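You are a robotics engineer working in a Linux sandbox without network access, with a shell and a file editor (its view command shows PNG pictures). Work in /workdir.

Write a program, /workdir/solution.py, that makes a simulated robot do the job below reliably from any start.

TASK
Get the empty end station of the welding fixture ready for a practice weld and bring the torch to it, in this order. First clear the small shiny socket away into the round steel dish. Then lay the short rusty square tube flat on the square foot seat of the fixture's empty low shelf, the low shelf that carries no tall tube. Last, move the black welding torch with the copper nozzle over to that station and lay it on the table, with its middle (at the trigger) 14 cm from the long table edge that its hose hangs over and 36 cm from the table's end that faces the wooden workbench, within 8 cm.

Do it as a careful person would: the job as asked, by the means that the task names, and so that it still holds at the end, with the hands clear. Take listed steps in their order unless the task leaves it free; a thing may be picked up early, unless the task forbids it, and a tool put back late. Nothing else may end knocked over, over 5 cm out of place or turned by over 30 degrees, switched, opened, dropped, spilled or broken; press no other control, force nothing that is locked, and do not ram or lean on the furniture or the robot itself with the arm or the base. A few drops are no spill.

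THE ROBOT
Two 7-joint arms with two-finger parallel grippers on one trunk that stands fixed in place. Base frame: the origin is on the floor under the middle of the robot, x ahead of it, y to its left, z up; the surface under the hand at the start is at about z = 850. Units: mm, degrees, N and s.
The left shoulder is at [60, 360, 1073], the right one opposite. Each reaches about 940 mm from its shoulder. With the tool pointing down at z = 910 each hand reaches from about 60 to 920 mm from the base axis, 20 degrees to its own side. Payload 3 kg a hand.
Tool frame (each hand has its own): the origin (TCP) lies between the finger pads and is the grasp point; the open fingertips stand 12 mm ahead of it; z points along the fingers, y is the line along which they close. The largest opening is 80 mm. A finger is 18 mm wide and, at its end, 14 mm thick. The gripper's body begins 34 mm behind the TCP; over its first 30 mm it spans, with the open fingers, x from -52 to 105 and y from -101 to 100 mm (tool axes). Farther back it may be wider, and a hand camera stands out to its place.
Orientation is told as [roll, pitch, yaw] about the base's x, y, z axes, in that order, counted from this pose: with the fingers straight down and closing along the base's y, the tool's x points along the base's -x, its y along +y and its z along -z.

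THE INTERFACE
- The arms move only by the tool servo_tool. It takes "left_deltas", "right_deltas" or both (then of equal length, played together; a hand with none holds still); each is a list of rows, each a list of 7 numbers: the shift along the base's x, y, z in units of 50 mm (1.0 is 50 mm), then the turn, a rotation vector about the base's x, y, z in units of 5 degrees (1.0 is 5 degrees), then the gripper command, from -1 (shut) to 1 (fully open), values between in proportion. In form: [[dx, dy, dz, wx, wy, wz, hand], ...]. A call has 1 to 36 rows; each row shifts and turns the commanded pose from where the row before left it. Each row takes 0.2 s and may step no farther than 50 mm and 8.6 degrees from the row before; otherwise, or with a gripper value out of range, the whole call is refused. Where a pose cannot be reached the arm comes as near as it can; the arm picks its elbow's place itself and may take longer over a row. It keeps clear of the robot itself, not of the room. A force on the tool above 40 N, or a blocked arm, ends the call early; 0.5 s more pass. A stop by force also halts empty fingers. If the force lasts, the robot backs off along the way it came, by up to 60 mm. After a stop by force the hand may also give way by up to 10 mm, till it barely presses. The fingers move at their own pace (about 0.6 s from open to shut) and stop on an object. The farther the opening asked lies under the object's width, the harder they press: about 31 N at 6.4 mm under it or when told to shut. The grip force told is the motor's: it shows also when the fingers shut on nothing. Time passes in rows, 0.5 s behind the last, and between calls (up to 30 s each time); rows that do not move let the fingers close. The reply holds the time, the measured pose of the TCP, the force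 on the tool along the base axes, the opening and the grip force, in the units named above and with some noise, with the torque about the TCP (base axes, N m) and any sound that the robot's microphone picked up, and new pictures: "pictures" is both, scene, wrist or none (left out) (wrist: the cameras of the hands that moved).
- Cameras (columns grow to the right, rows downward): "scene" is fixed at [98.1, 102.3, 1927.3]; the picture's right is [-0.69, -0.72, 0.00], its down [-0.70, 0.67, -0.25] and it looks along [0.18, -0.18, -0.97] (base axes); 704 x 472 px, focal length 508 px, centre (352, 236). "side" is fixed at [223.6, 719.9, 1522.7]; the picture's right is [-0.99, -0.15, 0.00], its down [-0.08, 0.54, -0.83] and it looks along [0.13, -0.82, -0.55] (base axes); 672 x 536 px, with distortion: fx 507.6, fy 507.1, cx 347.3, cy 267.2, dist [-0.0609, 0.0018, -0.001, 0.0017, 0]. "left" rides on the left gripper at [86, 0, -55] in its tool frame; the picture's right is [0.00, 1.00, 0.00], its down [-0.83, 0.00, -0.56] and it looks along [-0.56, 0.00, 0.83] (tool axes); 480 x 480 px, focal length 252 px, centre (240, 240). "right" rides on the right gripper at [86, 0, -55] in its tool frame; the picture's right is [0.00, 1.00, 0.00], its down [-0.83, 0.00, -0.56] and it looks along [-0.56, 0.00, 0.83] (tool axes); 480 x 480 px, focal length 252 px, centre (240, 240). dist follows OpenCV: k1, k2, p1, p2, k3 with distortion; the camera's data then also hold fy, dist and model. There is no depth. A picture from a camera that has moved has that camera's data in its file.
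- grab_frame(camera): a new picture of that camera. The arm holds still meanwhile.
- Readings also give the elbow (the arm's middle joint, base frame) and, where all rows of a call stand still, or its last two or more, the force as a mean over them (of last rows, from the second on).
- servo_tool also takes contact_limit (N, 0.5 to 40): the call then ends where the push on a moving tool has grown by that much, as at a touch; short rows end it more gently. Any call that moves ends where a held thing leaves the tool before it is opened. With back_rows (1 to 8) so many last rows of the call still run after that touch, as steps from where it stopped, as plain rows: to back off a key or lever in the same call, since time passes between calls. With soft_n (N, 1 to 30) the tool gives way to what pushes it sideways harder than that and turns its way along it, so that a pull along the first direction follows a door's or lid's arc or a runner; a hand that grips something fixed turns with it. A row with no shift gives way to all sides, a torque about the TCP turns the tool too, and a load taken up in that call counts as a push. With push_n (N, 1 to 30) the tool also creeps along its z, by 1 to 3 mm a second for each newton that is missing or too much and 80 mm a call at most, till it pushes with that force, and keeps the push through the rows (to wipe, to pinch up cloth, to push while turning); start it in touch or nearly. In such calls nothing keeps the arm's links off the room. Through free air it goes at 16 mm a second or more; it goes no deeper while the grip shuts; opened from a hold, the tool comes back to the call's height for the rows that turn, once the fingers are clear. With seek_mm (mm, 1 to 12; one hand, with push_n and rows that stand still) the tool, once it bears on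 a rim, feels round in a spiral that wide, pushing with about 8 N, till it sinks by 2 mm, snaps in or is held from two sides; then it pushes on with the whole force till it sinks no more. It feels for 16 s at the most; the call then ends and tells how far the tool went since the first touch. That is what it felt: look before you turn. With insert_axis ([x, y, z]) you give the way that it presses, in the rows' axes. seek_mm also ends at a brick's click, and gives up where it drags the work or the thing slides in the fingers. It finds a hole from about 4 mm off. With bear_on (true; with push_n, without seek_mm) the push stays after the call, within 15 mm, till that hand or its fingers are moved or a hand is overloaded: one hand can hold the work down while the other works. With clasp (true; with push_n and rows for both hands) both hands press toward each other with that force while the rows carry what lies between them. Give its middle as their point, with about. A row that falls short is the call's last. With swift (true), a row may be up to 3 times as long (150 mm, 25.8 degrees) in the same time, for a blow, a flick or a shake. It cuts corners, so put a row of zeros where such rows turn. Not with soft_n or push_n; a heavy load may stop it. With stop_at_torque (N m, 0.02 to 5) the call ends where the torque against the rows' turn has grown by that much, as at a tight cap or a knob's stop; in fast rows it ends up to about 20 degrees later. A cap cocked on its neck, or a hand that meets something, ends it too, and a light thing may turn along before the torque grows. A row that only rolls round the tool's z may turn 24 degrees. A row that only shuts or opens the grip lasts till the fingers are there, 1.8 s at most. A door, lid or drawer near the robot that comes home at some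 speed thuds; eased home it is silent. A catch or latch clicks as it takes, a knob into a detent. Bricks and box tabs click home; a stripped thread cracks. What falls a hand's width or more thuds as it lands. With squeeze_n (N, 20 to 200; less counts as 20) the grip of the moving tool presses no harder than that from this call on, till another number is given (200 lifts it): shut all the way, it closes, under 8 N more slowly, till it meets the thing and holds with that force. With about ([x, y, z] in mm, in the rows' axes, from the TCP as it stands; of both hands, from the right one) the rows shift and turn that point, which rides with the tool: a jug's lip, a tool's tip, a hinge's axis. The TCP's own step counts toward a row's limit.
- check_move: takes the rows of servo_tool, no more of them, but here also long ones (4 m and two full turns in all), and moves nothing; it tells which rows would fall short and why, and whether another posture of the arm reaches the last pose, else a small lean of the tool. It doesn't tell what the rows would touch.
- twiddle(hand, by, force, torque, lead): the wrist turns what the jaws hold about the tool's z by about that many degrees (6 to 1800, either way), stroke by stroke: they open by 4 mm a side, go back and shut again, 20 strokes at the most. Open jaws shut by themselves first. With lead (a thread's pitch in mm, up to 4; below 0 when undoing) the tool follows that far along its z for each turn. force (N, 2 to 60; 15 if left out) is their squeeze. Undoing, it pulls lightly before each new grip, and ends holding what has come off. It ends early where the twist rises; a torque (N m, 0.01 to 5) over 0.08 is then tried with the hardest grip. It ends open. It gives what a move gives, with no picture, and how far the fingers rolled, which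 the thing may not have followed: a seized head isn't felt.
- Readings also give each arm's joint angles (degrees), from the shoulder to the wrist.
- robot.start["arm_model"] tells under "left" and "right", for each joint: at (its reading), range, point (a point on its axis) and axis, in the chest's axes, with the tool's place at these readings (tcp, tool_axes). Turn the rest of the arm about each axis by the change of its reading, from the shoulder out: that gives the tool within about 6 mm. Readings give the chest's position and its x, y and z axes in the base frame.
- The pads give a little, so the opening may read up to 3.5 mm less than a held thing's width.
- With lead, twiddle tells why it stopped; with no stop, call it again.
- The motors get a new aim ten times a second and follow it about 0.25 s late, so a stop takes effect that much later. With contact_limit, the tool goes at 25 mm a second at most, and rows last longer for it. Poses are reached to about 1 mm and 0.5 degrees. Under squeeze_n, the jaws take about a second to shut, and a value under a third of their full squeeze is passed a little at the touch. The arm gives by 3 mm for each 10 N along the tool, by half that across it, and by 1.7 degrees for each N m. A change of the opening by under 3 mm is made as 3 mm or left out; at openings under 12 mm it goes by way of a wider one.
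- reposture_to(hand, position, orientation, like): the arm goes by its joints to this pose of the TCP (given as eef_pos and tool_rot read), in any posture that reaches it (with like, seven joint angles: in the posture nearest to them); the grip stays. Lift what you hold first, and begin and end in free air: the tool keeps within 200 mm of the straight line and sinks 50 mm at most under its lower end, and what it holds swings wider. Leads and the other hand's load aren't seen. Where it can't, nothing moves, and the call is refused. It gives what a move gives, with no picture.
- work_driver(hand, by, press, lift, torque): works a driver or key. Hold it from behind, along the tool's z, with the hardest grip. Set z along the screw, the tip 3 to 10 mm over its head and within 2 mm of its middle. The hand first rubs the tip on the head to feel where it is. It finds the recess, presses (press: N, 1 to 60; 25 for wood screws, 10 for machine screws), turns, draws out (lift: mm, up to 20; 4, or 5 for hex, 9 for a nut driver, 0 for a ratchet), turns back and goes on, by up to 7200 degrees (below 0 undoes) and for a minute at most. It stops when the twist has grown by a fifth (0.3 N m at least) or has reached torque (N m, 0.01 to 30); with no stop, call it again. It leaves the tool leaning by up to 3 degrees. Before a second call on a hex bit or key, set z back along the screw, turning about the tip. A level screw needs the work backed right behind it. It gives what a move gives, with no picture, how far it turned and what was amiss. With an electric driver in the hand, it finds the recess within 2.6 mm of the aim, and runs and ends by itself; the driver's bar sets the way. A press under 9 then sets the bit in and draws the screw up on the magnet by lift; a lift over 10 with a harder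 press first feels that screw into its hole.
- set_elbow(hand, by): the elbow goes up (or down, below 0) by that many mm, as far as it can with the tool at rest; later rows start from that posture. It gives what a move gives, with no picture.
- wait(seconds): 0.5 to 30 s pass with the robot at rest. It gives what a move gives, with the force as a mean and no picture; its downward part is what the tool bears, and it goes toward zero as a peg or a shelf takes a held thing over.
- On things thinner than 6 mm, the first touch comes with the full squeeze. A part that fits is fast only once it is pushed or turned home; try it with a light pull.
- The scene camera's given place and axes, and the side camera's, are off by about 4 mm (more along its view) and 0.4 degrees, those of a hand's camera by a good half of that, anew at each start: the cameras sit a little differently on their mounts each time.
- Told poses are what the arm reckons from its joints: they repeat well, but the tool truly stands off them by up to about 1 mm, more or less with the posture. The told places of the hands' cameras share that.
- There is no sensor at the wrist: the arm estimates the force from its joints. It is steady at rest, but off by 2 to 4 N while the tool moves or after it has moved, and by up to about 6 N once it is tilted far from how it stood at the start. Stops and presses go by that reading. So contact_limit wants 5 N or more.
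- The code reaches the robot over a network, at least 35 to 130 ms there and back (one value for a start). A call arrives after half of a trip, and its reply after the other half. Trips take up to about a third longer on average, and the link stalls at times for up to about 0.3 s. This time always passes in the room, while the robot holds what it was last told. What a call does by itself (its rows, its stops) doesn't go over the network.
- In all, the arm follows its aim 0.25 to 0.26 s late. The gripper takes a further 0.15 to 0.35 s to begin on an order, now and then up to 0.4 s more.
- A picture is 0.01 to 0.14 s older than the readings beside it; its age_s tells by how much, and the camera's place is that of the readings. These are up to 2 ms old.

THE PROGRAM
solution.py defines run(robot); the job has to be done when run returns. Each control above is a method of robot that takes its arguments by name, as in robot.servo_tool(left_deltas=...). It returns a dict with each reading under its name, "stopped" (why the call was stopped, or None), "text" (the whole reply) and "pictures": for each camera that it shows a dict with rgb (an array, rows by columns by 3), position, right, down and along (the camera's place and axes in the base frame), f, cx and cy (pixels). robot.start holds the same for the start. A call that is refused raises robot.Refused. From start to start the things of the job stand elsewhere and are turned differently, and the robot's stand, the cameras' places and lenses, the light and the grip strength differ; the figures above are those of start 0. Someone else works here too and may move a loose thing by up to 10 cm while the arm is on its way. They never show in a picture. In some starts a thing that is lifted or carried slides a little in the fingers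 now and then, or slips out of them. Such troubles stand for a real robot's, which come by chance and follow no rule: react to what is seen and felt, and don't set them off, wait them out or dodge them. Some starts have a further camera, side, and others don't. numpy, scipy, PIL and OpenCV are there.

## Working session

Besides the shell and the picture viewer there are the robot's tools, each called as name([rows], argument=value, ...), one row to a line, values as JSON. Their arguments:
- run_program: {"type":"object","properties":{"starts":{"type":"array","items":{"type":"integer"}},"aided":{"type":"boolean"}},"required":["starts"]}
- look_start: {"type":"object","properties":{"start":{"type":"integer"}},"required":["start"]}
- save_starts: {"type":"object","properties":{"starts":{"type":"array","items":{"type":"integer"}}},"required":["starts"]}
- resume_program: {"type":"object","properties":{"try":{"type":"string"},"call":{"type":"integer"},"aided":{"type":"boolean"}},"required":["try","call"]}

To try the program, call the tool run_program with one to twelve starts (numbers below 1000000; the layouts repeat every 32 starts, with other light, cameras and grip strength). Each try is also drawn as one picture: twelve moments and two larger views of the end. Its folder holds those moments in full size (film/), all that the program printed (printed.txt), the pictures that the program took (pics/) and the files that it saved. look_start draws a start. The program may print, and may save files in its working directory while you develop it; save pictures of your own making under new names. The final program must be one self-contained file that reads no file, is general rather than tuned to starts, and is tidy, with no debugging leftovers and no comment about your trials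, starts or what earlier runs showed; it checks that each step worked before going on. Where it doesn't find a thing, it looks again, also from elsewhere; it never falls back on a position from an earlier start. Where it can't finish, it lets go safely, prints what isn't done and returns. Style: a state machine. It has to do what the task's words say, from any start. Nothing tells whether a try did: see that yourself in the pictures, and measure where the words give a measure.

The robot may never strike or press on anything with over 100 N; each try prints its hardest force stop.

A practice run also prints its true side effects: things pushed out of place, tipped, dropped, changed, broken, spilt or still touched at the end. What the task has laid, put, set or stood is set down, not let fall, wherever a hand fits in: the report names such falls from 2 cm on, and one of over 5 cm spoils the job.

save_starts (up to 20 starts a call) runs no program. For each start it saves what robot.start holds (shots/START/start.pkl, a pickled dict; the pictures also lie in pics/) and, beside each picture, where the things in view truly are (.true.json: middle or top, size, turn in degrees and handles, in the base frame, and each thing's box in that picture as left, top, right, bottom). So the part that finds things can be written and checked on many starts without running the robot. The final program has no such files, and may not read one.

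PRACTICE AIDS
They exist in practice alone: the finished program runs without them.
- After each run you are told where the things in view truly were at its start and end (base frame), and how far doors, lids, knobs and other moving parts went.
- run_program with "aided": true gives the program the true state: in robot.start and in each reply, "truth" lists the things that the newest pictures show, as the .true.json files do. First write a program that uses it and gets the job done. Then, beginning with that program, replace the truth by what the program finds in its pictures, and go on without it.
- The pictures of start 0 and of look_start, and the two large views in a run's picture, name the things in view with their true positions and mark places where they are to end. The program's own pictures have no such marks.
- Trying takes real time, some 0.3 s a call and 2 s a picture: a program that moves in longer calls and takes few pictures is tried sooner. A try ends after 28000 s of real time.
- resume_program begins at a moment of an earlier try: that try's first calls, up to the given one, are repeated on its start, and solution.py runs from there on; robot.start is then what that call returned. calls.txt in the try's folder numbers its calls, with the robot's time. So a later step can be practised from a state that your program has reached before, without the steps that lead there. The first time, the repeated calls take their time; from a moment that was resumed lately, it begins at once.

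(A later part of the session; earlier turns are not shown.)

View /workdir/v/side.png

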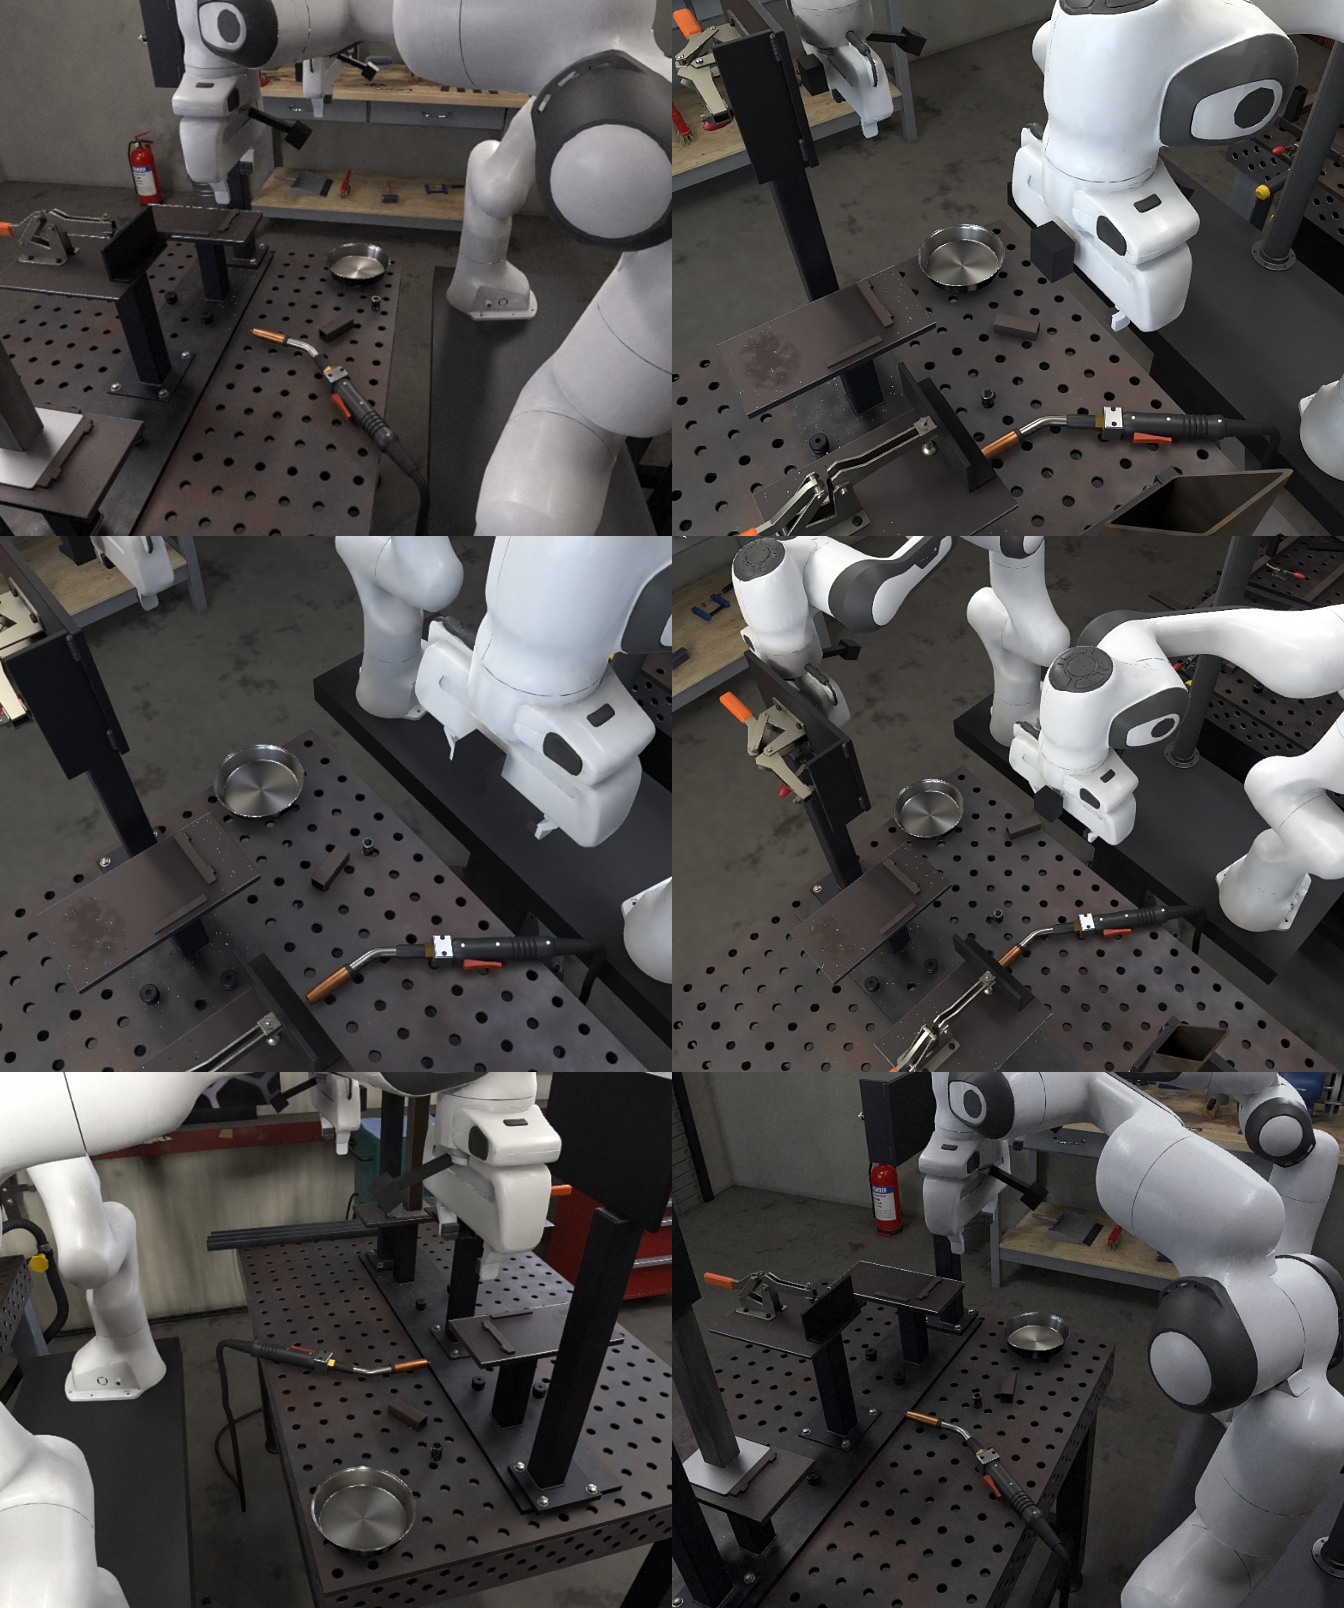

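View /workdir/v/hand.png

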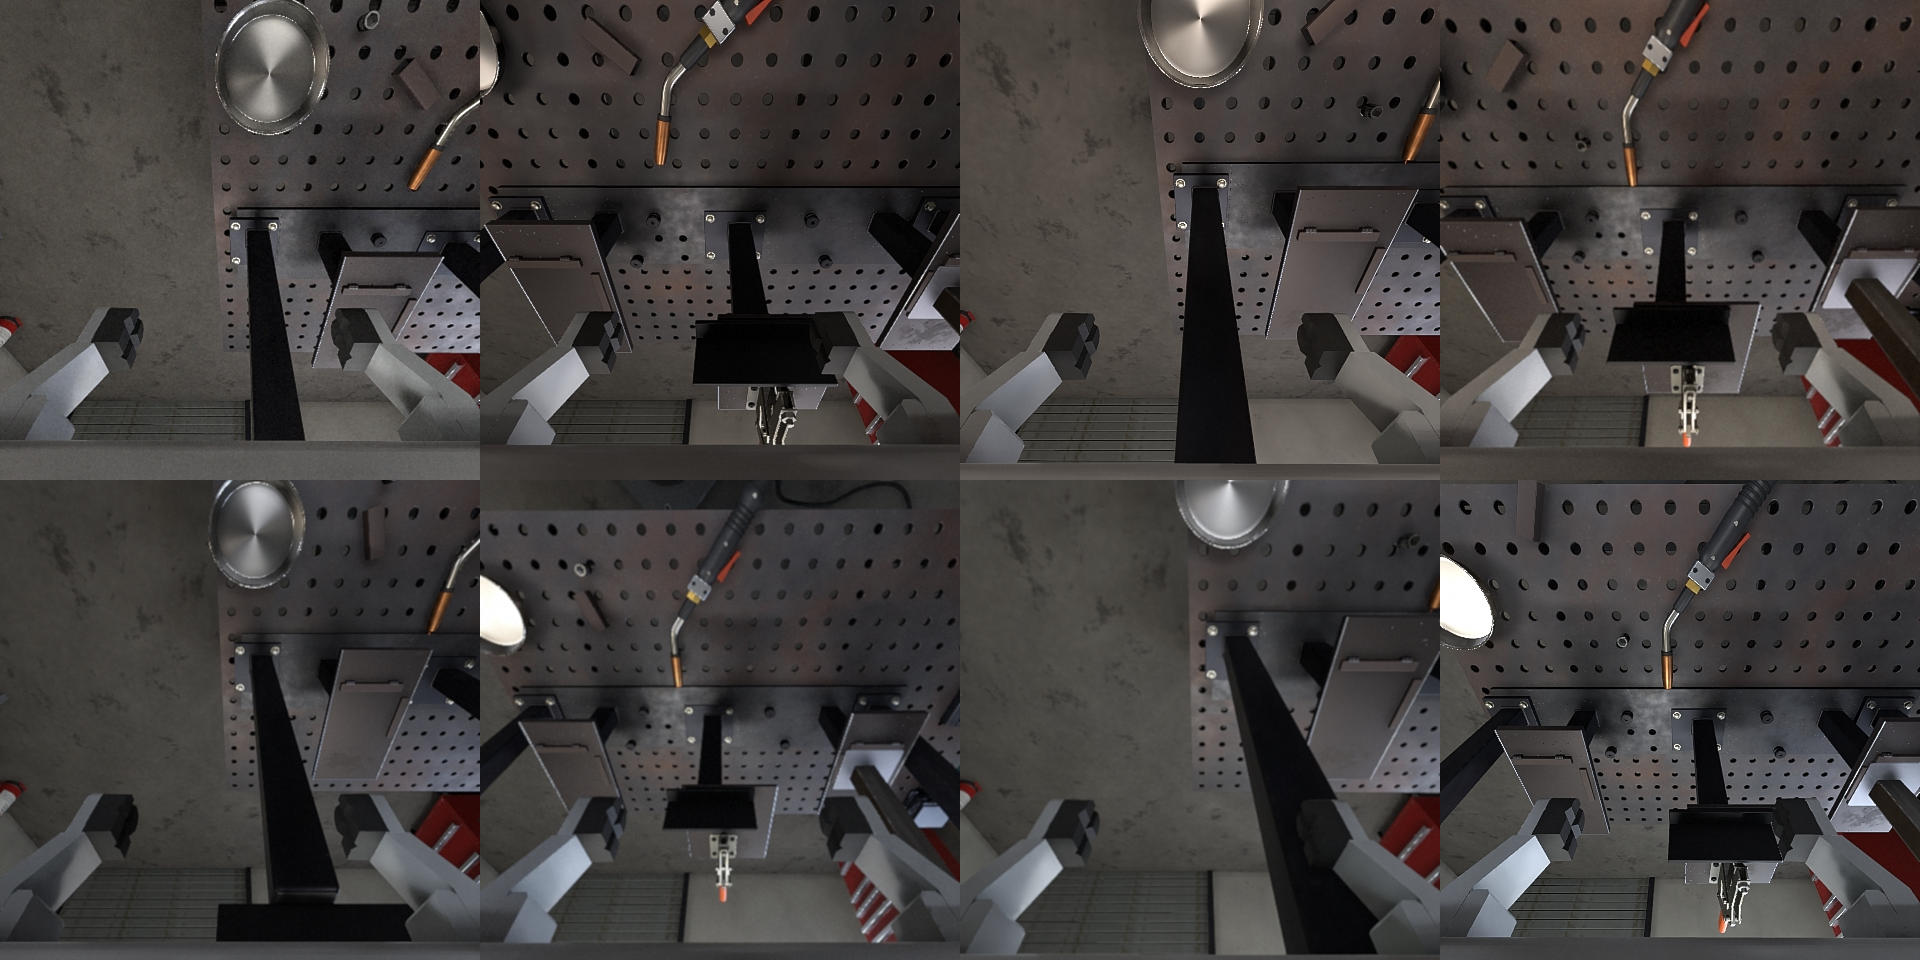

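save_starts(starts=[16,17,18,19,20,21,22,23,24,25,26,27,28,29,30,31])

```text
shots/16: start.pkl, pics/000_scene.true.json, pics/000_right.true.json, pics/000_left.true.json, pics/000_side.true.json
shots/17: start.pkl, pics/000_scene.true.json, pics/000_right.true.json, pics/000_left.true.json, pics/000_side.true.json
shots/18: start.pkl, pics/000_scene.true.json, pics/000_right.true.json, pics/000_left.true.json, pics/000_side.true.json
shots/19: start.pkl, pics/000_scene.true.json, pics/000_right.true.json, pics/000_left.true.json, pics/000_side.true.json
shots/20: start.pkl, pics/000_scene.true.json, pics/000_right.true.json, pics/000_left.true.json, pics/000_side.true.json
shots/21: start.pkl, pics/000_scene.true.json, pics/000_right.true.json, pics/000_left.true.json, pics/000_side.true.json
shots/22: start.pkl, pics/000_scene.true.json, pics/000_right.true.json, pics/000_left.true.json, pics/000_side.true.json
shots/23: start.pkl, pics/000_scene.true.json, pics/000_right.true.json, pics/000_left.true.json, pics/000_side.true.json
shots/24: start.pkl, pics/000_scene.true.json, pics/000_right.true.json, pics/000_left.true.json, pics/000_side.true.json
shots/25: start.pkl, pics/000_scene.true.json, pics/000_right.true.json, pics/000_left.true.json, pics/000_side.true.json
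shots/26: start.pkl, pics/000_scene.true.json, pics/000_right.true.json, pics/000_left.true.json, pics/000_side.true.json
shots/27: start.pkl, pics/000_scene.true.json, pics/000_right.true.json, pics/000_left.true.json, pics/000_side.true.json
shots/28: start.pkl, pics/000_scene.true.json, pics/000_right.true.json, pics/000_left.true.json, pics/000_side.true.json
shots/29: start.pkl, pics/000_scene.true.json, pics/000_right.true.json, pics/000_left.true.json, pics/000_side.true.json
shots/30: start.pkl, pics/000_scene.true.json, pics/000_right.true.json, pics/000_left.true.json, pics/000_side.true.json
shots/31: start.pkl, pics/000_scene.true.json, pics/000_right.true.json, pics/000_left.true.json, pics/000_side.true.json
```

```bash
cd /workdir; cat > summ2.py <<'E'
import json,glob,pickle,sys,numpy as np
allT={}
for n in sorted(int(p.split('/')[1]) for p in glob.glob('shots/*')):
    s=pickle.load(open(f'shots/{n}/start.pkl','rb'))
    T={}
    for f in glob.glob(f'shots/{n}/pics/*.true.json'):
        for t in json.load(open(f))['things']: T[t['name']]=t
    c=np.array(T['left foot seat']['top'])-[396,232,195]; c[2]=0
    def g(k):
        t=T.get(k)
        if not t: return 'NONE'
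        return '%s %s'%([int(v) for v in (np.array(t.get('centre',t.get('top')))-c)[:2]],t.get('yaw'))
    print(n,len(s['pictures']),'C',c[:2],T['left foot seat']['yaw'],T['left foot seat']['top'][2],'L',np.round(s['left_eef_pos']-c),'R',np.round(s['right_eef_pos']-c),'so',g('socket'),'di',g('steel parts dish'),'tu',g('rusty tube end'),'to',g('welding torch'))
    for k,t in T.items():
        t=dict(t); t.pop('box',None)
        for a in ('centre','top','pivot'):
            if a in t: t[a]=(np.array(t[a])-c).tolist()
        if 'handles' in t: t['handles']=(np.array(t['handles'])-c).tolist()
        allT[k]=t
for k,t in allT.items(): print(t)
E
python3 summ2.py
```

```text
0 4 C [ 250. -350.] 90.0 1045.0 L [ 225.  449. 1238.] R [ 180.   50. 1234.] so [44, 214] 19.0 di [100, 92] 24.0 tu [113, 304] 51.0 to [100, 480] 77.0
1 4 C [ 300. -300.] 90.0 1045.0 L [ 214.  502. 1264.] R [ 264.   76. 1237.] so [235, 335] 34.0 di [128, 77] -135.0 tu [124, 245] -48.0 to [113, 504] 90.0
2 4 C [ 300. -300.] 90.0 1045.0 L [ 138.  509. 1329.] R [ 256.   40. 1327.] so [82, 267] 160.0 di [153, 67] 164.0 tu [152, 262] -161.0 to [113, 504] 90.0
3 4 C [ 300. -300.] 90.0 1045.0 L [ 165.  438. 1274.] R [ 310.   19. 1284.] so [213, 336] 28.0 di [148, 60] 4.0 tu [29, 225] 158.0 to [113, 504] 90.0
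4 4 C [ 350. -350.] 90.0 1045.0 L [ 155.  543. 1286.] R [ 186.   84. 1290.] so [236, 191] 99.0 di [81, 94] 73.0 tu [221, 290] 121.0 to [113, 504] 90.0
5 4 C [ 350. -350.] 90.0 1045.0 L [ 122.  463. 1323.] R [ 216.  103. 1304.] so [201, 319] -63.0 di [165, 81] -100.0 tu [159, 255] -75.0 to [113, 504] 90.0
6 4 C [ 300. -400.] 90.0 1045.0 L [ 175.  497. 1288.] R [ 245.    3. 1306.] so [26, 194] -87.0 di [114, 72] 102.0 tu [207, 343] -109.0 to [113, 504] 90.0
7 4 C [ 250. -250.] 90.0 1045.0 L [ 325.  537. 1325.] R [ 221.   36. 1325.] so [240, 109] 126.0 di [95, 60] -92.0 tu [128, 300] -39.0 to [105, 487] 81.0
8 4 C [ 350. -350.] 90.0 1045.0 L [ 256.  561. 1235.] R [ 219.   50. 1238.] so [17, 224] 48.0 di [108, 87] -38.0 tu [208, 276] 35.0 to [113, 504] 90.0
9 4 C [ 250. -500.] 90.0 1045.0 L [ 160.  473. 1335.] R [ 151.   90. 1278.] so [111, 341] 27.0 di [179, 64] -86.0 tu [175, 229] -150.0 to [99, 479] 77.0
10 4 C [ 250. -350.] 90.0 1045.0 L [ 346.  462. 1241.] R [ 293.   11. 1237.] so [234, 113] 130.0 di [91, 122] -94.0 tu [158, 260] -115.0 to [100, 480] 77.0
11 4 C [ 300. -450.] 90.0 1045.0 L [ 255.  524. 1239.] R [ 181.  -18. 1253.] so [206, 368] -156.0 di [96, 102] -48.0 tu [156, 294] -40.0 to [113, 504] 90.0
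12 4 C [ 350. -350.] 90.0 1045.0 L [ 106.  516. 1331.] R [ 113.  128. 1268.] so [207, 328] -148.0 di [100, 89] 128.0 tu [55, 245] 96.0 to [113, 504] 90.0
13 4 C [ 300. -450.] 90.0 1045.0 L [ 268.  530. 1227.] R [ 220.   69. 1303.] so [42, 331] -142.0 di [89, 130] -69.0 tu [117, 267] -5.0 to [113, 504] 90.0
14 4 C [ 350. -350.] 90.0 1045.0 L [ 247.  530. 1252.] R [  77.  118. 1335.] so [27, 244] 119.0 di [152, 66] -18.0 tu [116, 236] -146.0 to [113, 504] 90.0
15 4 C [ 300. -300.] 90.0 1045.0 L [ 166.  435. 1303.] R [ 258.   32. 1256.] so [110, 285] -106.0 di [145, 71] -80.0 tu [173, 282] -104.0 to [113, 504] 90.0
16 4 C [ 250. -450.] 90.0 1045.0 L [ 234.  486. 1289.] R [ 209.    0. 1227.] so [244, 119] 176.0 di [101, 105] -134.0 tu [57, 275] 32.0 to [103, 484] 79.0
17 4 C [ 300. -300.] 90.0 1045.0 L [ 199.  499. 1299.] R [ 287.   -4. 1291.] so [86, 368] -26.0 di [111, 58] 174.0 tu [166, 308] 83.0 to [113, 504] 90.0
18 4 C [ 250. -450.] 90.0 1045.0 L [ 160.  436. 1336.] R [ 223.   37. 1230.] so [165, 265] -96.0 di [85, 127] -70.0 tu [101, 346] -96.0 to [103, 484] 79.0
19 4 C [ 250. -450.] 90.0 1045.0 L [ 310.  462. 1248.] R [ 202.   17. 1245.] so [157, 359] -60.0 di [170, 128] 6.0 tu [131, 260] -166.0 to [103, 484] 79.0
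20 4 C [ 250. -450.] 90.0 1045.0 L [ 160.  462. 1333.] R [ 158.   70. 1276.] so [58, 215] -158.0 di [141, 71] -120.0 tu [201, 323] 140.0 to [105, 489] 82.0
21 4 C [ 300. -450.] 90.0 1045.0 L [ 236.  494. 1262.] R [ 192.   24. 1226.] so [24, 127] -7.0 di [149, 73] -167.0 tu [93, 259] -149.0 to [113, 504] 90.0
22 4 C [ 250. -450.] 90.0 1045.0 L [ 160.  449. 1335.] R [ 156.   63. 1305.] so [85, 230] -160.0 di [149, 106] -14.0 tu [38, 323] -113.0 to [103, 484] 79.0
23 4 C [ 250. -450.] 90.0 1045.0 L [ 232.  508. 1323.] R [ 109.   63. 1293.] so [54, 258] -126.0 di [93, 136] -94.0 tu [36, 344] 155.0 to [103, 484] 79.0
24 4 C [ 250. -500.] 90.0 1045.0 L [ 309.  475. 1230.] R [  80.   38. 1234.] so [138, 369] -171.0 di [144, 67] -174.0 tu [23, 288] -61.0 to [99, 480] 77.0
25 4 C [ 350. -350.] 90.0 1045.0 L [ 232.  520. 1298.] R [ 117.   47. 1232.] so [32, 158] -142.0 di [170, 86] 88.0 tu [129, 327] 62.0 to [113, 504] 90.0
26 4 C [ 300. -450.] 90.0 1045.0 L [ 259.  483. 1241.] R [ 130.  132. 1239.] so [210, 153] 139.0 di [87, 147] 67.0 tu [160, 317] -18.0 to [113, 504] 90.0
27 4 C [ 300. -400.] 90.0 1045.0 L [ 171.  519. 1286.] R [ 194.  -12. 1331.] so [118, 231] -23.0 di [174, 117] 85.0 tu [112, 304] 94.0 to [113, 504] 90.0
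28 4 C [ 300. -300.] 90.0 1045.0 L [ 260.  469. 1293.] R [ 304.  -50. 1250.] so [210, 198] -73.0 di [74, 115] 1.0 tu [55, 320] 27.0 to [113, 504] 90.0
29 4 C [ 250. -400.] 90.0 1045.0 L [ 220.  521. 1300.] R [ 298.  -12. 1272.] so [64, 351] 118.0 di [102, 87] 176.0 tu [118, 293] 73.0 to [96, 478] 75.0
30 4 C [ 350. -350.] 90.0 1045.0 L [ 119.  472. 1241.] R [ 171.   51. 1323.] so [121, 297] 110.0 di [62, 66] 180.0 tu [21, 268] -59.0 to [113, 504] 90.0
31 4 C [ 250. -350.] 90.0 1045.0 L [ 305.  484. 1281.] R [ 195.  157. 1284.] so [242, 333] -1.0 di [125, 150] -10.0 tu [128, 283] 39.0 to [100, 480] 77.0
{'name': 'socket', 'centre': [242.0, 333.0, 864.0], 'size': [19.0, 18.0, 28.0], 'yaw': -1.0, 'tilt': 0, 'foot_top_z': [850.0, 878.0]}
{'name': 'steel parts dish', 'centre': [125.0, 150.0, 871.0], 'size': [150.0, 146.0, 42.0], 'yaw': -10.0, 'tilt': 0, 'foot_top_z': [850.0, 892.0]}
{'name': 'rusty tube end', 'centre': [128.0, 283.0, 863.0], 'size': [70.0, 25.0, 25.0], 'yaw': 39.0, 'tilt': 0, 'foot_top_z': [850.0, 875.0]}
{'name': 'left foot seat', 'top': [396.0, 232.0, 1045.0], 'size': [102.0, 102.0], 'yaw': 90.0}
{'name': 'welding torch', 'centre': [100.0, 480.0, 868.0], 'size': [200.0, 36.0, 370.0], 'yaw': 77.0, 'tilt': 89, 'foot_top_z': [845.0, 890.0], 'handles': [[30.0, 514.0, 867.0]]}
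{'name': 'welding table rear corner', 'top': [135.0, 210.0, 850.0], 'size': [360.0, 230.0], 'yaw': 90.0}
{'name': 'middle clamp bar', 'centre': [436.0, 512.0, 1182.0], 'moves': 'turns', 'axis': [0.0, 1.0, 0.0], 'pivot': [482.0, 512.0, 1177.0], 'now': 0.0, 'shut_open': [-1.0, 82.0]}
{'name': 'welding fixture', 'centre': [413.0, 502.0, 1156.0], 'size': [950.0, 287.0, 613.0], 'yaw': 90.0, 'tilt': 0, 'foot_top_z': [850.0, 1463.0]}
{'name': 'left clamp bar', 'centre': [437.0, 188.0, 1381.0], 'moves': 'turns', 'axis': [0.0, 0.0, -1.0], 'pivot': [431.0, 143.0, 1381.0], 'now': 0.0, 'shut_open': [-1.0, 82.0]}
{'name': 'middle clamp lever', 'centre': [572.0, 512.0, 1168.0], 'handles': [[596.0, 512.0, 1164.0]], 'moves': 'turns', 'axis': [0.0, -1.0, 0.0], 'pivot': [501.0, 512.0, 1191.0], 'now': -0.0, 'shut_open': [0.0, 58.0]}
{'name': 'mitred upright', 'centre': [396.0, 769.0, 1299.0], 'size': [38.0, 38.0, 495.0], 'yaw': -90.0, 'tilt': 0, 'foot_top_z': [1051.0, 1546.0]}
{'name': 'gas nozzle', 'centre': [234.0, 359.0, 872.0], 'size': [22.0, 22.0, 66.0], 'yaw': 77.0, 'tilt': 89, 'foot_top_z': [860.0, 883.0]}
{'name': 'torch trigger', 'centre': [80.0, 521.0, 867.0], 'moves': 'slides', 'axis': [-0.58, -0.81, 0.01], 'now': -0.0, 'shut_open': [0.0, 5.0]}
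{'name': 'foot plate', 'centre': [391.0, 776.0, 1048.0], 'size': [100.0, 100.0, 6.0], 'yaw': 90.0, 'tilt': 0, 'foot_top_z': [1045.0, 1051.0]}
{'name': 'knurled table bolt', 'centre': [375.0, 325.0, 862.0], 'size': [25.0, 25.0, 44.0], 'yaw': 90.0, 'tilt': 0, 'foot_top_z': [840.0, 884.0]}
{'name': 'left push clamp lever', 'centre': [429.0, 164.0, 1336.0], 'handles': [[437.0, 166.0, 1336.0]], 'moves': 'turns', 'axis': [0.0, 0.0, 1.0], 'pivot': [394.0, 149.0, 1336.0], 'now': 98.0, 'shut_open': [0.0, 98.0]}
{'name': 'left clamp lever', 'centre': [422.0, 54.0, 1381.0], 'handles': [[418.0, 29.0, 1381.0]], 'moves': 'turns', 'axis': [0.0, 0.0, 1.0], 'pivot': [445.0, 124.0, 1381.0], 'now': -0.0, 'shut_open': [0.0, 58.0]}
{'name': 'left push clamp plunger', 'centre': [389.0, 180.0, 1336.0], 'moves': 'slides', 'axis': [0.0, -1.0, 0.0], 'now': 12.1, 'shut_open': [-1.0, 14.0]}
{'name': 'right push clamp plunger', 'centre': [389.0, 806.0, 1335.0], 'moves': 'slides', 'axis': [0.0, 1.0, 0.0], 'now': 0.0, 'shut_open': [-1.0, 14.0]}
{'name': 'right clamp bar', 'centre': [437.0, 810.0, 1387.0], 'moves': 'turns', 'axis': [0.0, 0.0, 1.0], 'pivot': [431.0, 855.0, 1387.0], 'now': 0.0, 'shut_open': [-1.0, 82.0]}
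```

```bash
cd /workdir; cat > dev.py <<'E'
import json,glob,pickle,numpy as np,cv2
def load(n):
    s=pickle.load(open(f'/workdir/shots/{n}/start.pkl','rb'))
    T={}
    for f in glob.glob(f'/workdir/shots/{n}/pics/*.true.json'):
        for t in json.load(open(f))['things']: T[t['name']]=t
    c=np.array(T['left foot seat']['top'])-[396,232,1045]
    return s,T,c
def proj(p,X):
    X=np.asarray(X,float)-p['position']
    z=X@p['along']; x=X@p['right']/z; y=X@p['down']/z
    if 'dist' in p:
        k1,k2,p1,p2,k3=p['dist']; r=x*x+y*y; k=1+k1*r+k2*r*r+k3*r**3
        x,y=x*k+2*p1*x*y+p2*(r+2*x*x),y*k+p1*(r+2*y*y)+2*p2*x*y
    return np.stack([p['cx']+p['f']*x,p['cy']+p.get('fy',p['f'])*y],-1),z
def bright(rgb,g=0.55):
    return (255*(rgb/255.)**g).astype(np.uint8)
def bgr(rgb): return np.ascontiguousarray(rgb[...,::-1])
def tile(ims,cols):
    h=max(i.shape[0] for i in ims); w=max(i.shape[1] for i in ims)
    ims=[cv2.copyMakeBorder(i,0,h-i.shape[0],0,w-i.shape[1],cv2.BORDER_CONSTANT) for i in ims]
    while len(ims)%cols: ims.append(np.zeros_like(ims[0]))
    return np.vstack([np.hstack(ims[i:i+cols]) for i in range(0,len(ims),cols)])
E
python3 -c "
from dev import *
ims=[]
for n in range(32):
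    s,T,c=load(n)
    for k in ('scene','side'):
        p=s['pictures'][k]
        uv,z=proj(p,c+[380,130,1380])
        h,w=p['rgb'].shape[:2]
        if z>0 and 40<uv[0]<w-40 and 40<uv[1]<h-40:
            print(n,k,np.round(p['position']-c),np.round(uv),round(z), 'dist' in p)
            im=bgr(bright(p['rgb'],.6)); cv2.putText(im,f'{n} {k}',(5,25),0,.9,(0,255,0),2)
            ims.append(cv2.resize(im,None,fx=.6,fy=.6))
cv2.imwrite('v/a.png',tile(ims[:20],4))
"
```

```text
1 side [ 496.  821. 1731.] [70. 52.] 694 True
3 side [ 616.  784. 2090.] [127. 193.] 942 True
4 side [ -80. -412. 1546.] [618.  63.] 623 True
5 scene [ 404.  269. 2315.] [256. 342.] 923 False
6 side [-160. -362. 1593.] [615.  61.] 656 True
9 scene [ 375.  228. 1987.] [258. 397.] 586 False
9 side [ 543.  983. 2096.] [147. 152.] 1067 True
11 side [ 774.  370. 1724.] [ 60. 166.] 526 True
12 scene [ 315.  404. 1942.] [ 52. 309.] 567 False
12 side [ 240. 1171. 1942.] [180.  46.] 1105 True
13 side [ 856.  483. 2043.] [195. 226.] 867 True
14 side [-292. -691. 1700.] [577.  70.] 1015 True
15 side [ 504.  816. 1720.] [70. 64.] 689 True
16 side [ 764.  155. 1714.] [197. 195.] 495 True
17 scene [ -52.  184. 1951.] [648.  62.] 609 False
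17 side [ -43. -693. 1815.] [543.  88.] 954 True
20 scene [ 336.  589. 1918.] [ 49. 125.] 634 False
20 side [ 183. 1312. 1808.] [194.  47.] 1186 True
22 side [ 403.  917. 1676.] [104.  59.] 746 True
24 scene [ 394.  244. 1948.] [243. 387.] 545 False
24 side [ 685.  733. 1645.] [ 45. 105.] 643 True
25 scene [ 381.  263. 1913.] [222. 390.] 509 False
25 side [ 644.  774. 1587.] [56. 61.] 632 True
27 scene [ 128.  201. 1978.] [637. 307.] 595 False
28 scene [ 101.  107. 1965.] [658. 298.] 584 False
29 side [ 564.  740. 1757.] [ 50. 113.] 657 True
```

View /workdir/v/a.png

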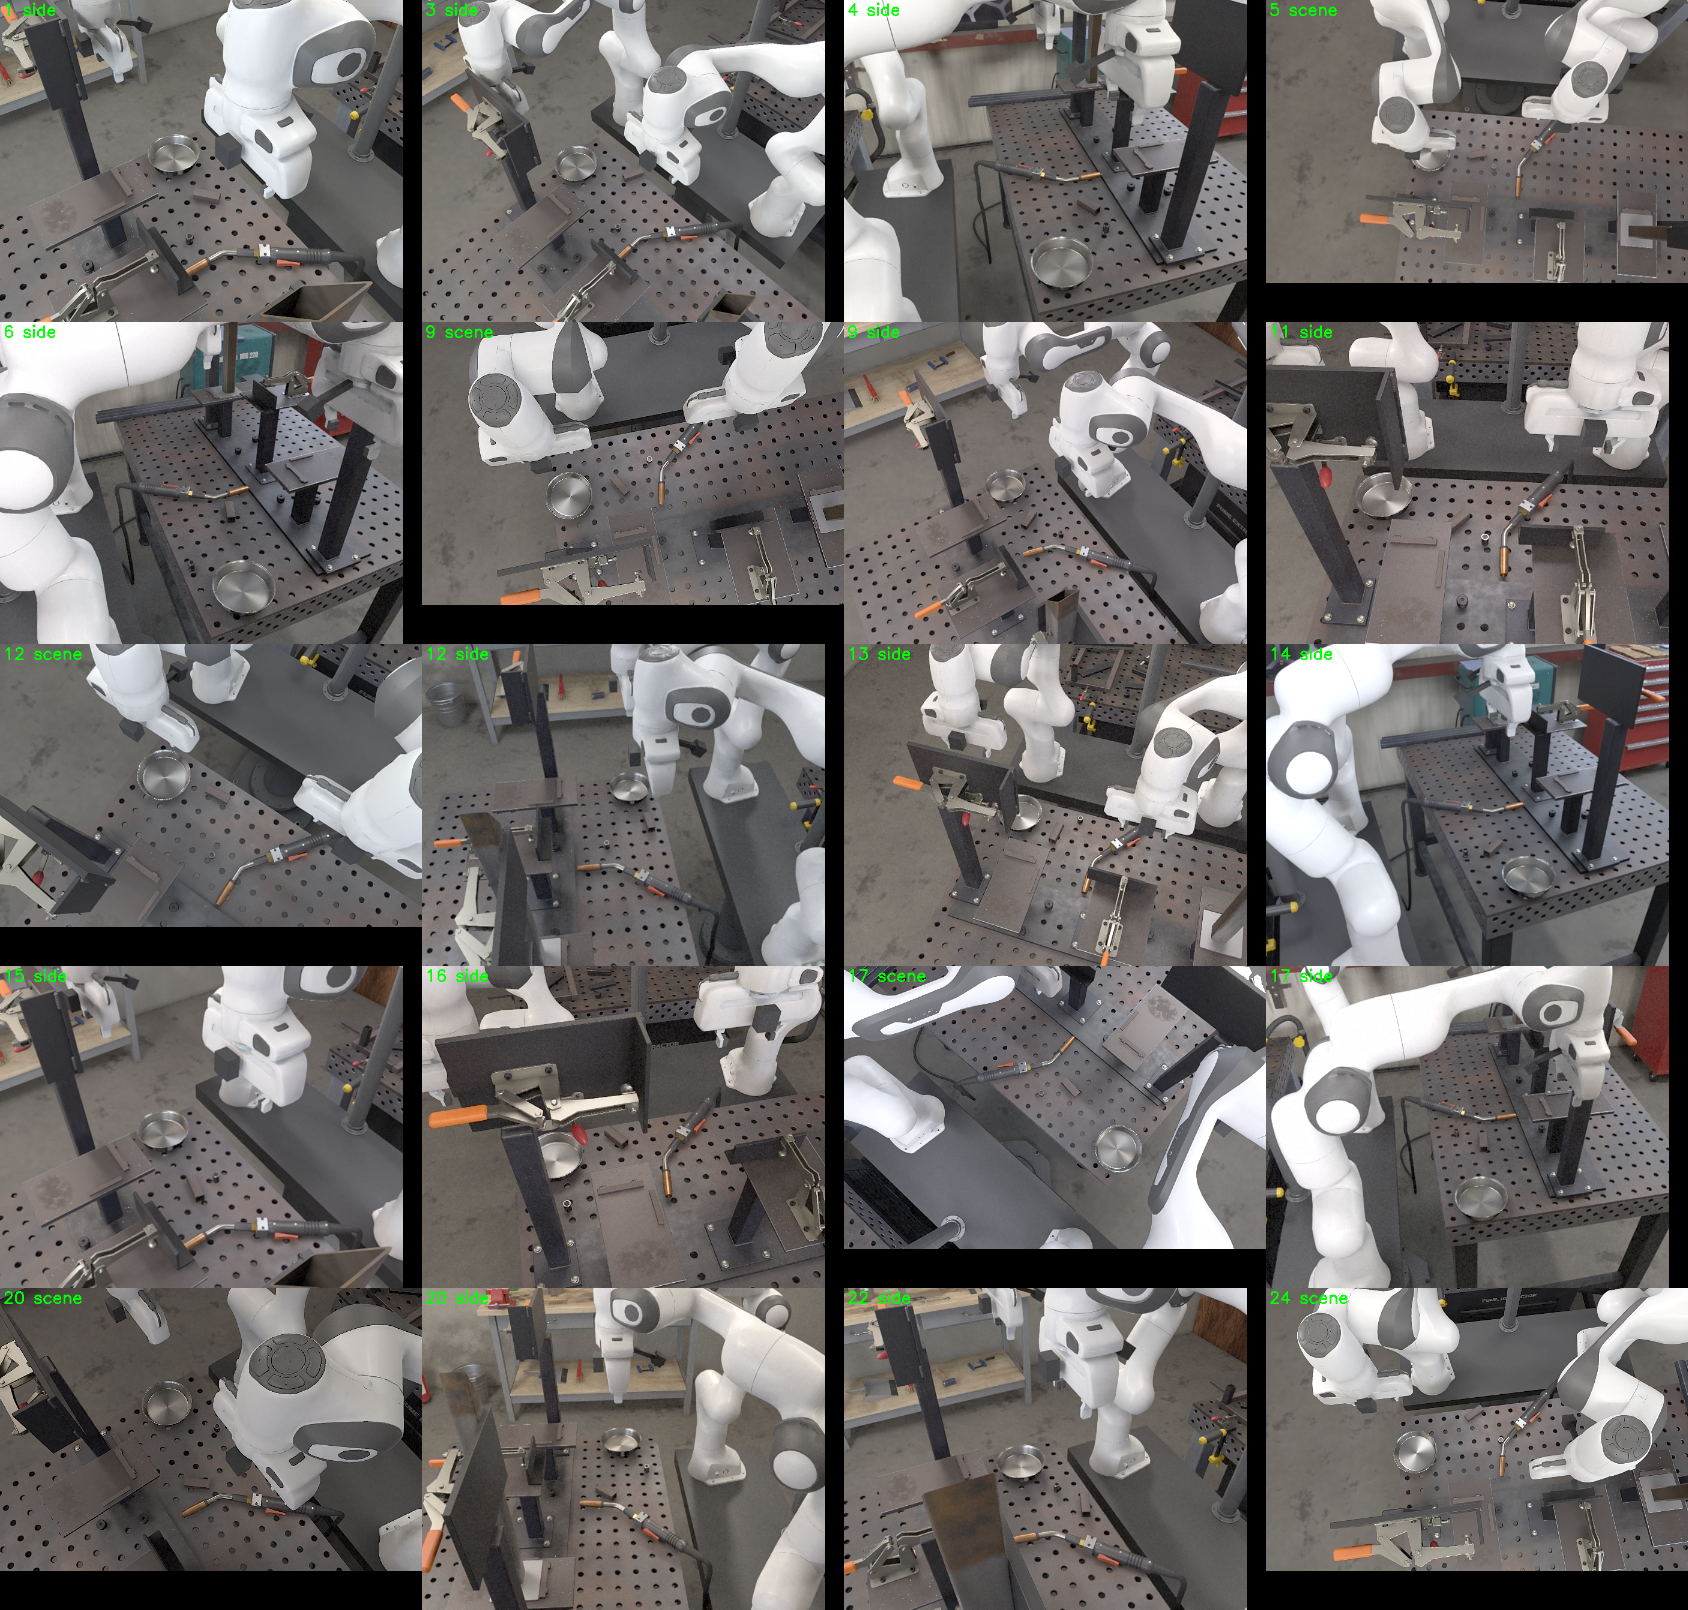

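```bash
cd /workdir; cat >> dev.py <<'E'
def ray(p,uv):
    uv=np.asarray(uv,float)
    K=np.array([[p['f'],0,p['cx']],[0,p.get('fy',p['f']),p['cy']],[0,0,1]])
    xy=cv2.undistortPoints(uv.reshape(-1,1,2),K,np.array(p.get('dist',np.zeros(5)),float)).reshape(-1,2)
    d=xy[:,:1]*p['right']+xy[:,1:]*p['down']+p['along']
    return d/np.linalg.norm(d,axis=1,keepdims=True)
def onplane(p,uv,z):
    d=ray(p,uv); return p['position']+d*((z-p['position'][2])/d[:,2:3])
def ortho(p,c,x0,x1,y0,y1,z,res=1.0):
    xs=np.arange(x1,x0,-res); ys=np.arange(y1,y0,-res)
    X=np.stack(np.broadcast_arrays(xs[:,None],ys[None,:],np.float64(z)),-1)+c
    uv,d=proj(p,X); uv[d<=0]=-100
    return cv2.remap(p['rgb'],uv[...,0].astype('f'),uv[...,1].astype('f'),cv2.INTER_CUBIC)
def zoom(p,box,k,g=.55):
    x0,y0,x1,y1=box
    im=cv2.resize(bgr(bright(p['rgb'][y0:y1,x0:x1],g)),None,fx=k,fy=k,interpolation=cv2.INTER_CUBIC)
    for x in range((x0+19)//20*20,x1,20):
        cv2.putText(im,str(x),(int((x-x0)*k)-8,12),0,.35,(0,255,255),1)
        for y in range((y0+19)//20*20,y1,20): cv2.circle(im,(int((x-x0+.5)*k),int((y-y0+.5)*k)),1,(0,255,255),-1)
    for y in range((y0+19)//20*20,y1,20): cv2.putText(im,str(y),(0,int((y-y0)*k)+4),0,.35,(0,255,255),1)
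    return im
def boxedges(lo,hi):
    import itertools
    P=np.array(list(itertools.product(*zip(lo,hi))),float)
    return [(P[i],P[j]) for i in range(8) for j in range(i) if bin(i^j).count('1')==1]
def drawboxes(p,c,boxes,k=2,g=.55):
    im=cv2.resize(bgr(bright(p['rgb'],g)),None,fx=k,fy=k,interpolation=cv2.INTER_CUBIC)
    for lo,hi in boxes:
        for a,b in boxedges(lo,hi):
            X=a+np.linspace(0,1,12)[:,None]*(b-a)+c
            uv,z=proj(p,X)
            ok=(z>50)&(np.abs(uv-300).max(1)<700)
            if ok.sum()>1: cv2.polylines(im,[np.round((uv[ok]+.5)*k-.5).astype(np.int32)],False,(0,255,0),1,cv2.LINE_AA)
    return im
E
cat > fix.py <<'E'
from dev import *
import sys
B=[((0,0,800),(800,1500,850)),
((300,30,850),(500,975,858)),
((355,30,1290),(367,260,1463)),
((367,215,1290),(440,227,1463)),
((340,55,858),(380,95,1290)),
((305,170,1035),(545,295,1045)),
((345,181,1045),(447,283,1045)),
]
exec(open('boxes.py').read())
ims=[]
for a in sys.argv[1:]:
    n,k=a.split(':')
    s,T,c=load(int(n)); ims.append(drawboxes(s['pictures'][k],c,B,1.4))
cv2.imwrite('v/a.png',tile(ims,2))
E
echo > boxes.py; python3 fix.py 16:side 13:side 14:side 12:side
```

```text
(no output)
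```

View /workdir/v/a.png

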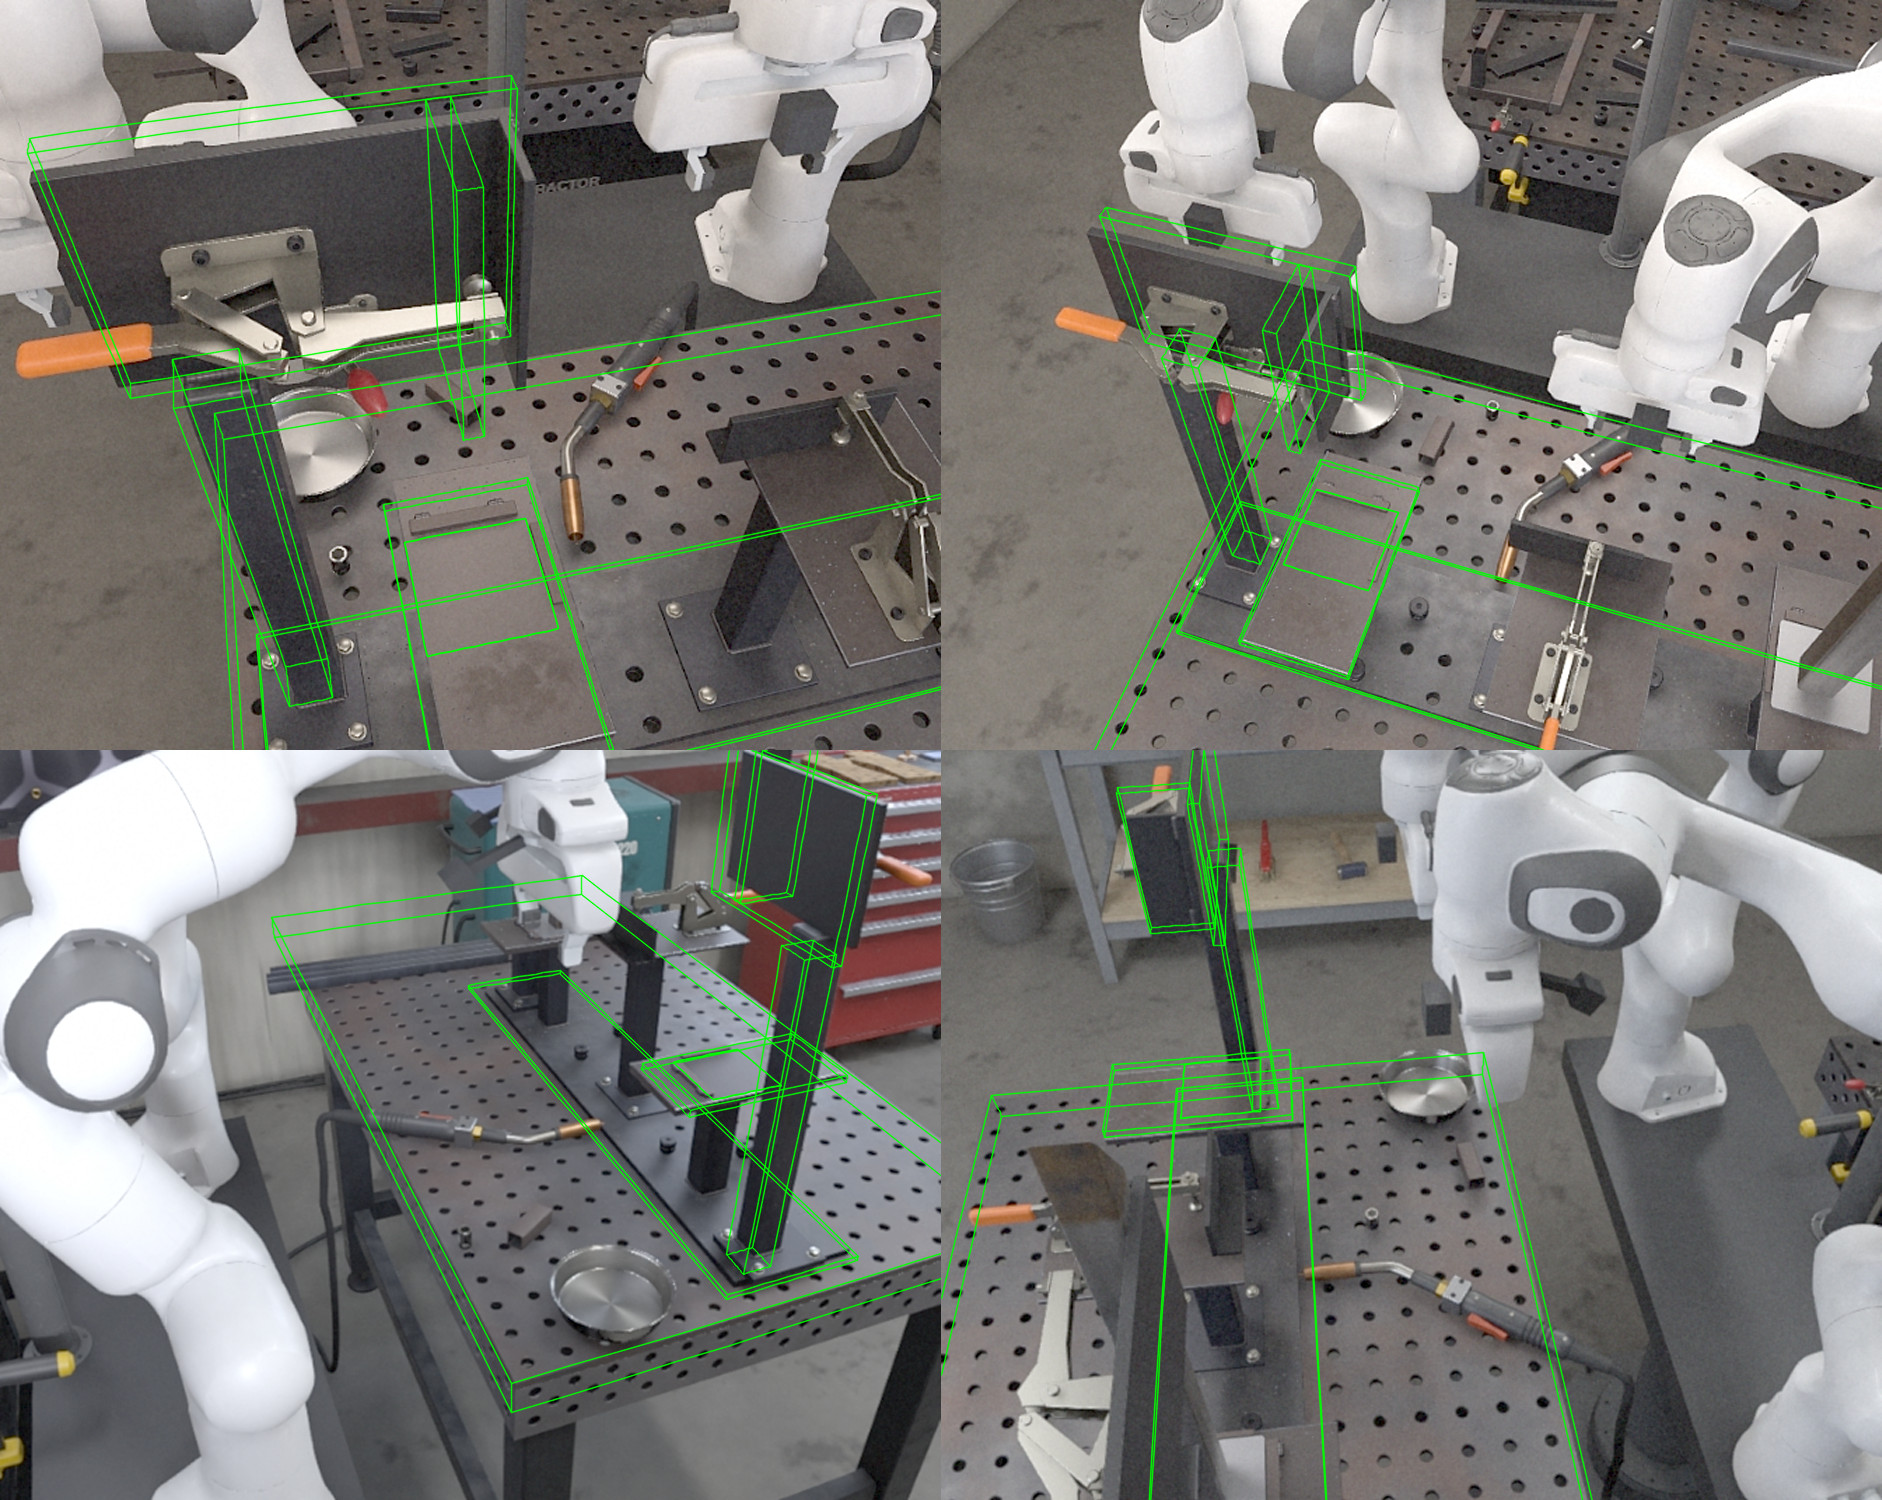

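```bash
cd /workdir; cat >> dev.py <<'E'
def gridlab(im,x1,y1,res,step=50):
    h,w=im.shape[:2]
    for x in range(int(x1//step*step),int(x1-h*res),-step):
        r=int((x1-x)/res); cv2.putText(im,str(x),(0,r+4),0,.4,(0,255,255),1)
        for y in range(int(y1//step*step),int(y1-w*res),-step):
            cv2.drawMarker(im,(int((y1-y)/res),r),(0,255,255),cv2.MARKER_CROSS,5,1)
    for y in range(int(y1//step*step),int(y1-w*res),-step):
        cv2.putText(im,str(y),(int((y1-y)/res)-10,10),0,.4,(0,255,255),1)
    return im
E
python3 -c "
from dev import *
ims=[]
for n,k in ((14,'right'),(12,'left'),(24,'right'),(30,'left')):
    s,T,c=load(n)
    im=bgr(bright(ortho(s['pictures'][k],c,-60,520,-100,800,850)))
    ims.append(gridlab(im,520,800,1))
cv2.imwrite('v/a.png',tile(ims,2))
"
```

```text
(no output)
```

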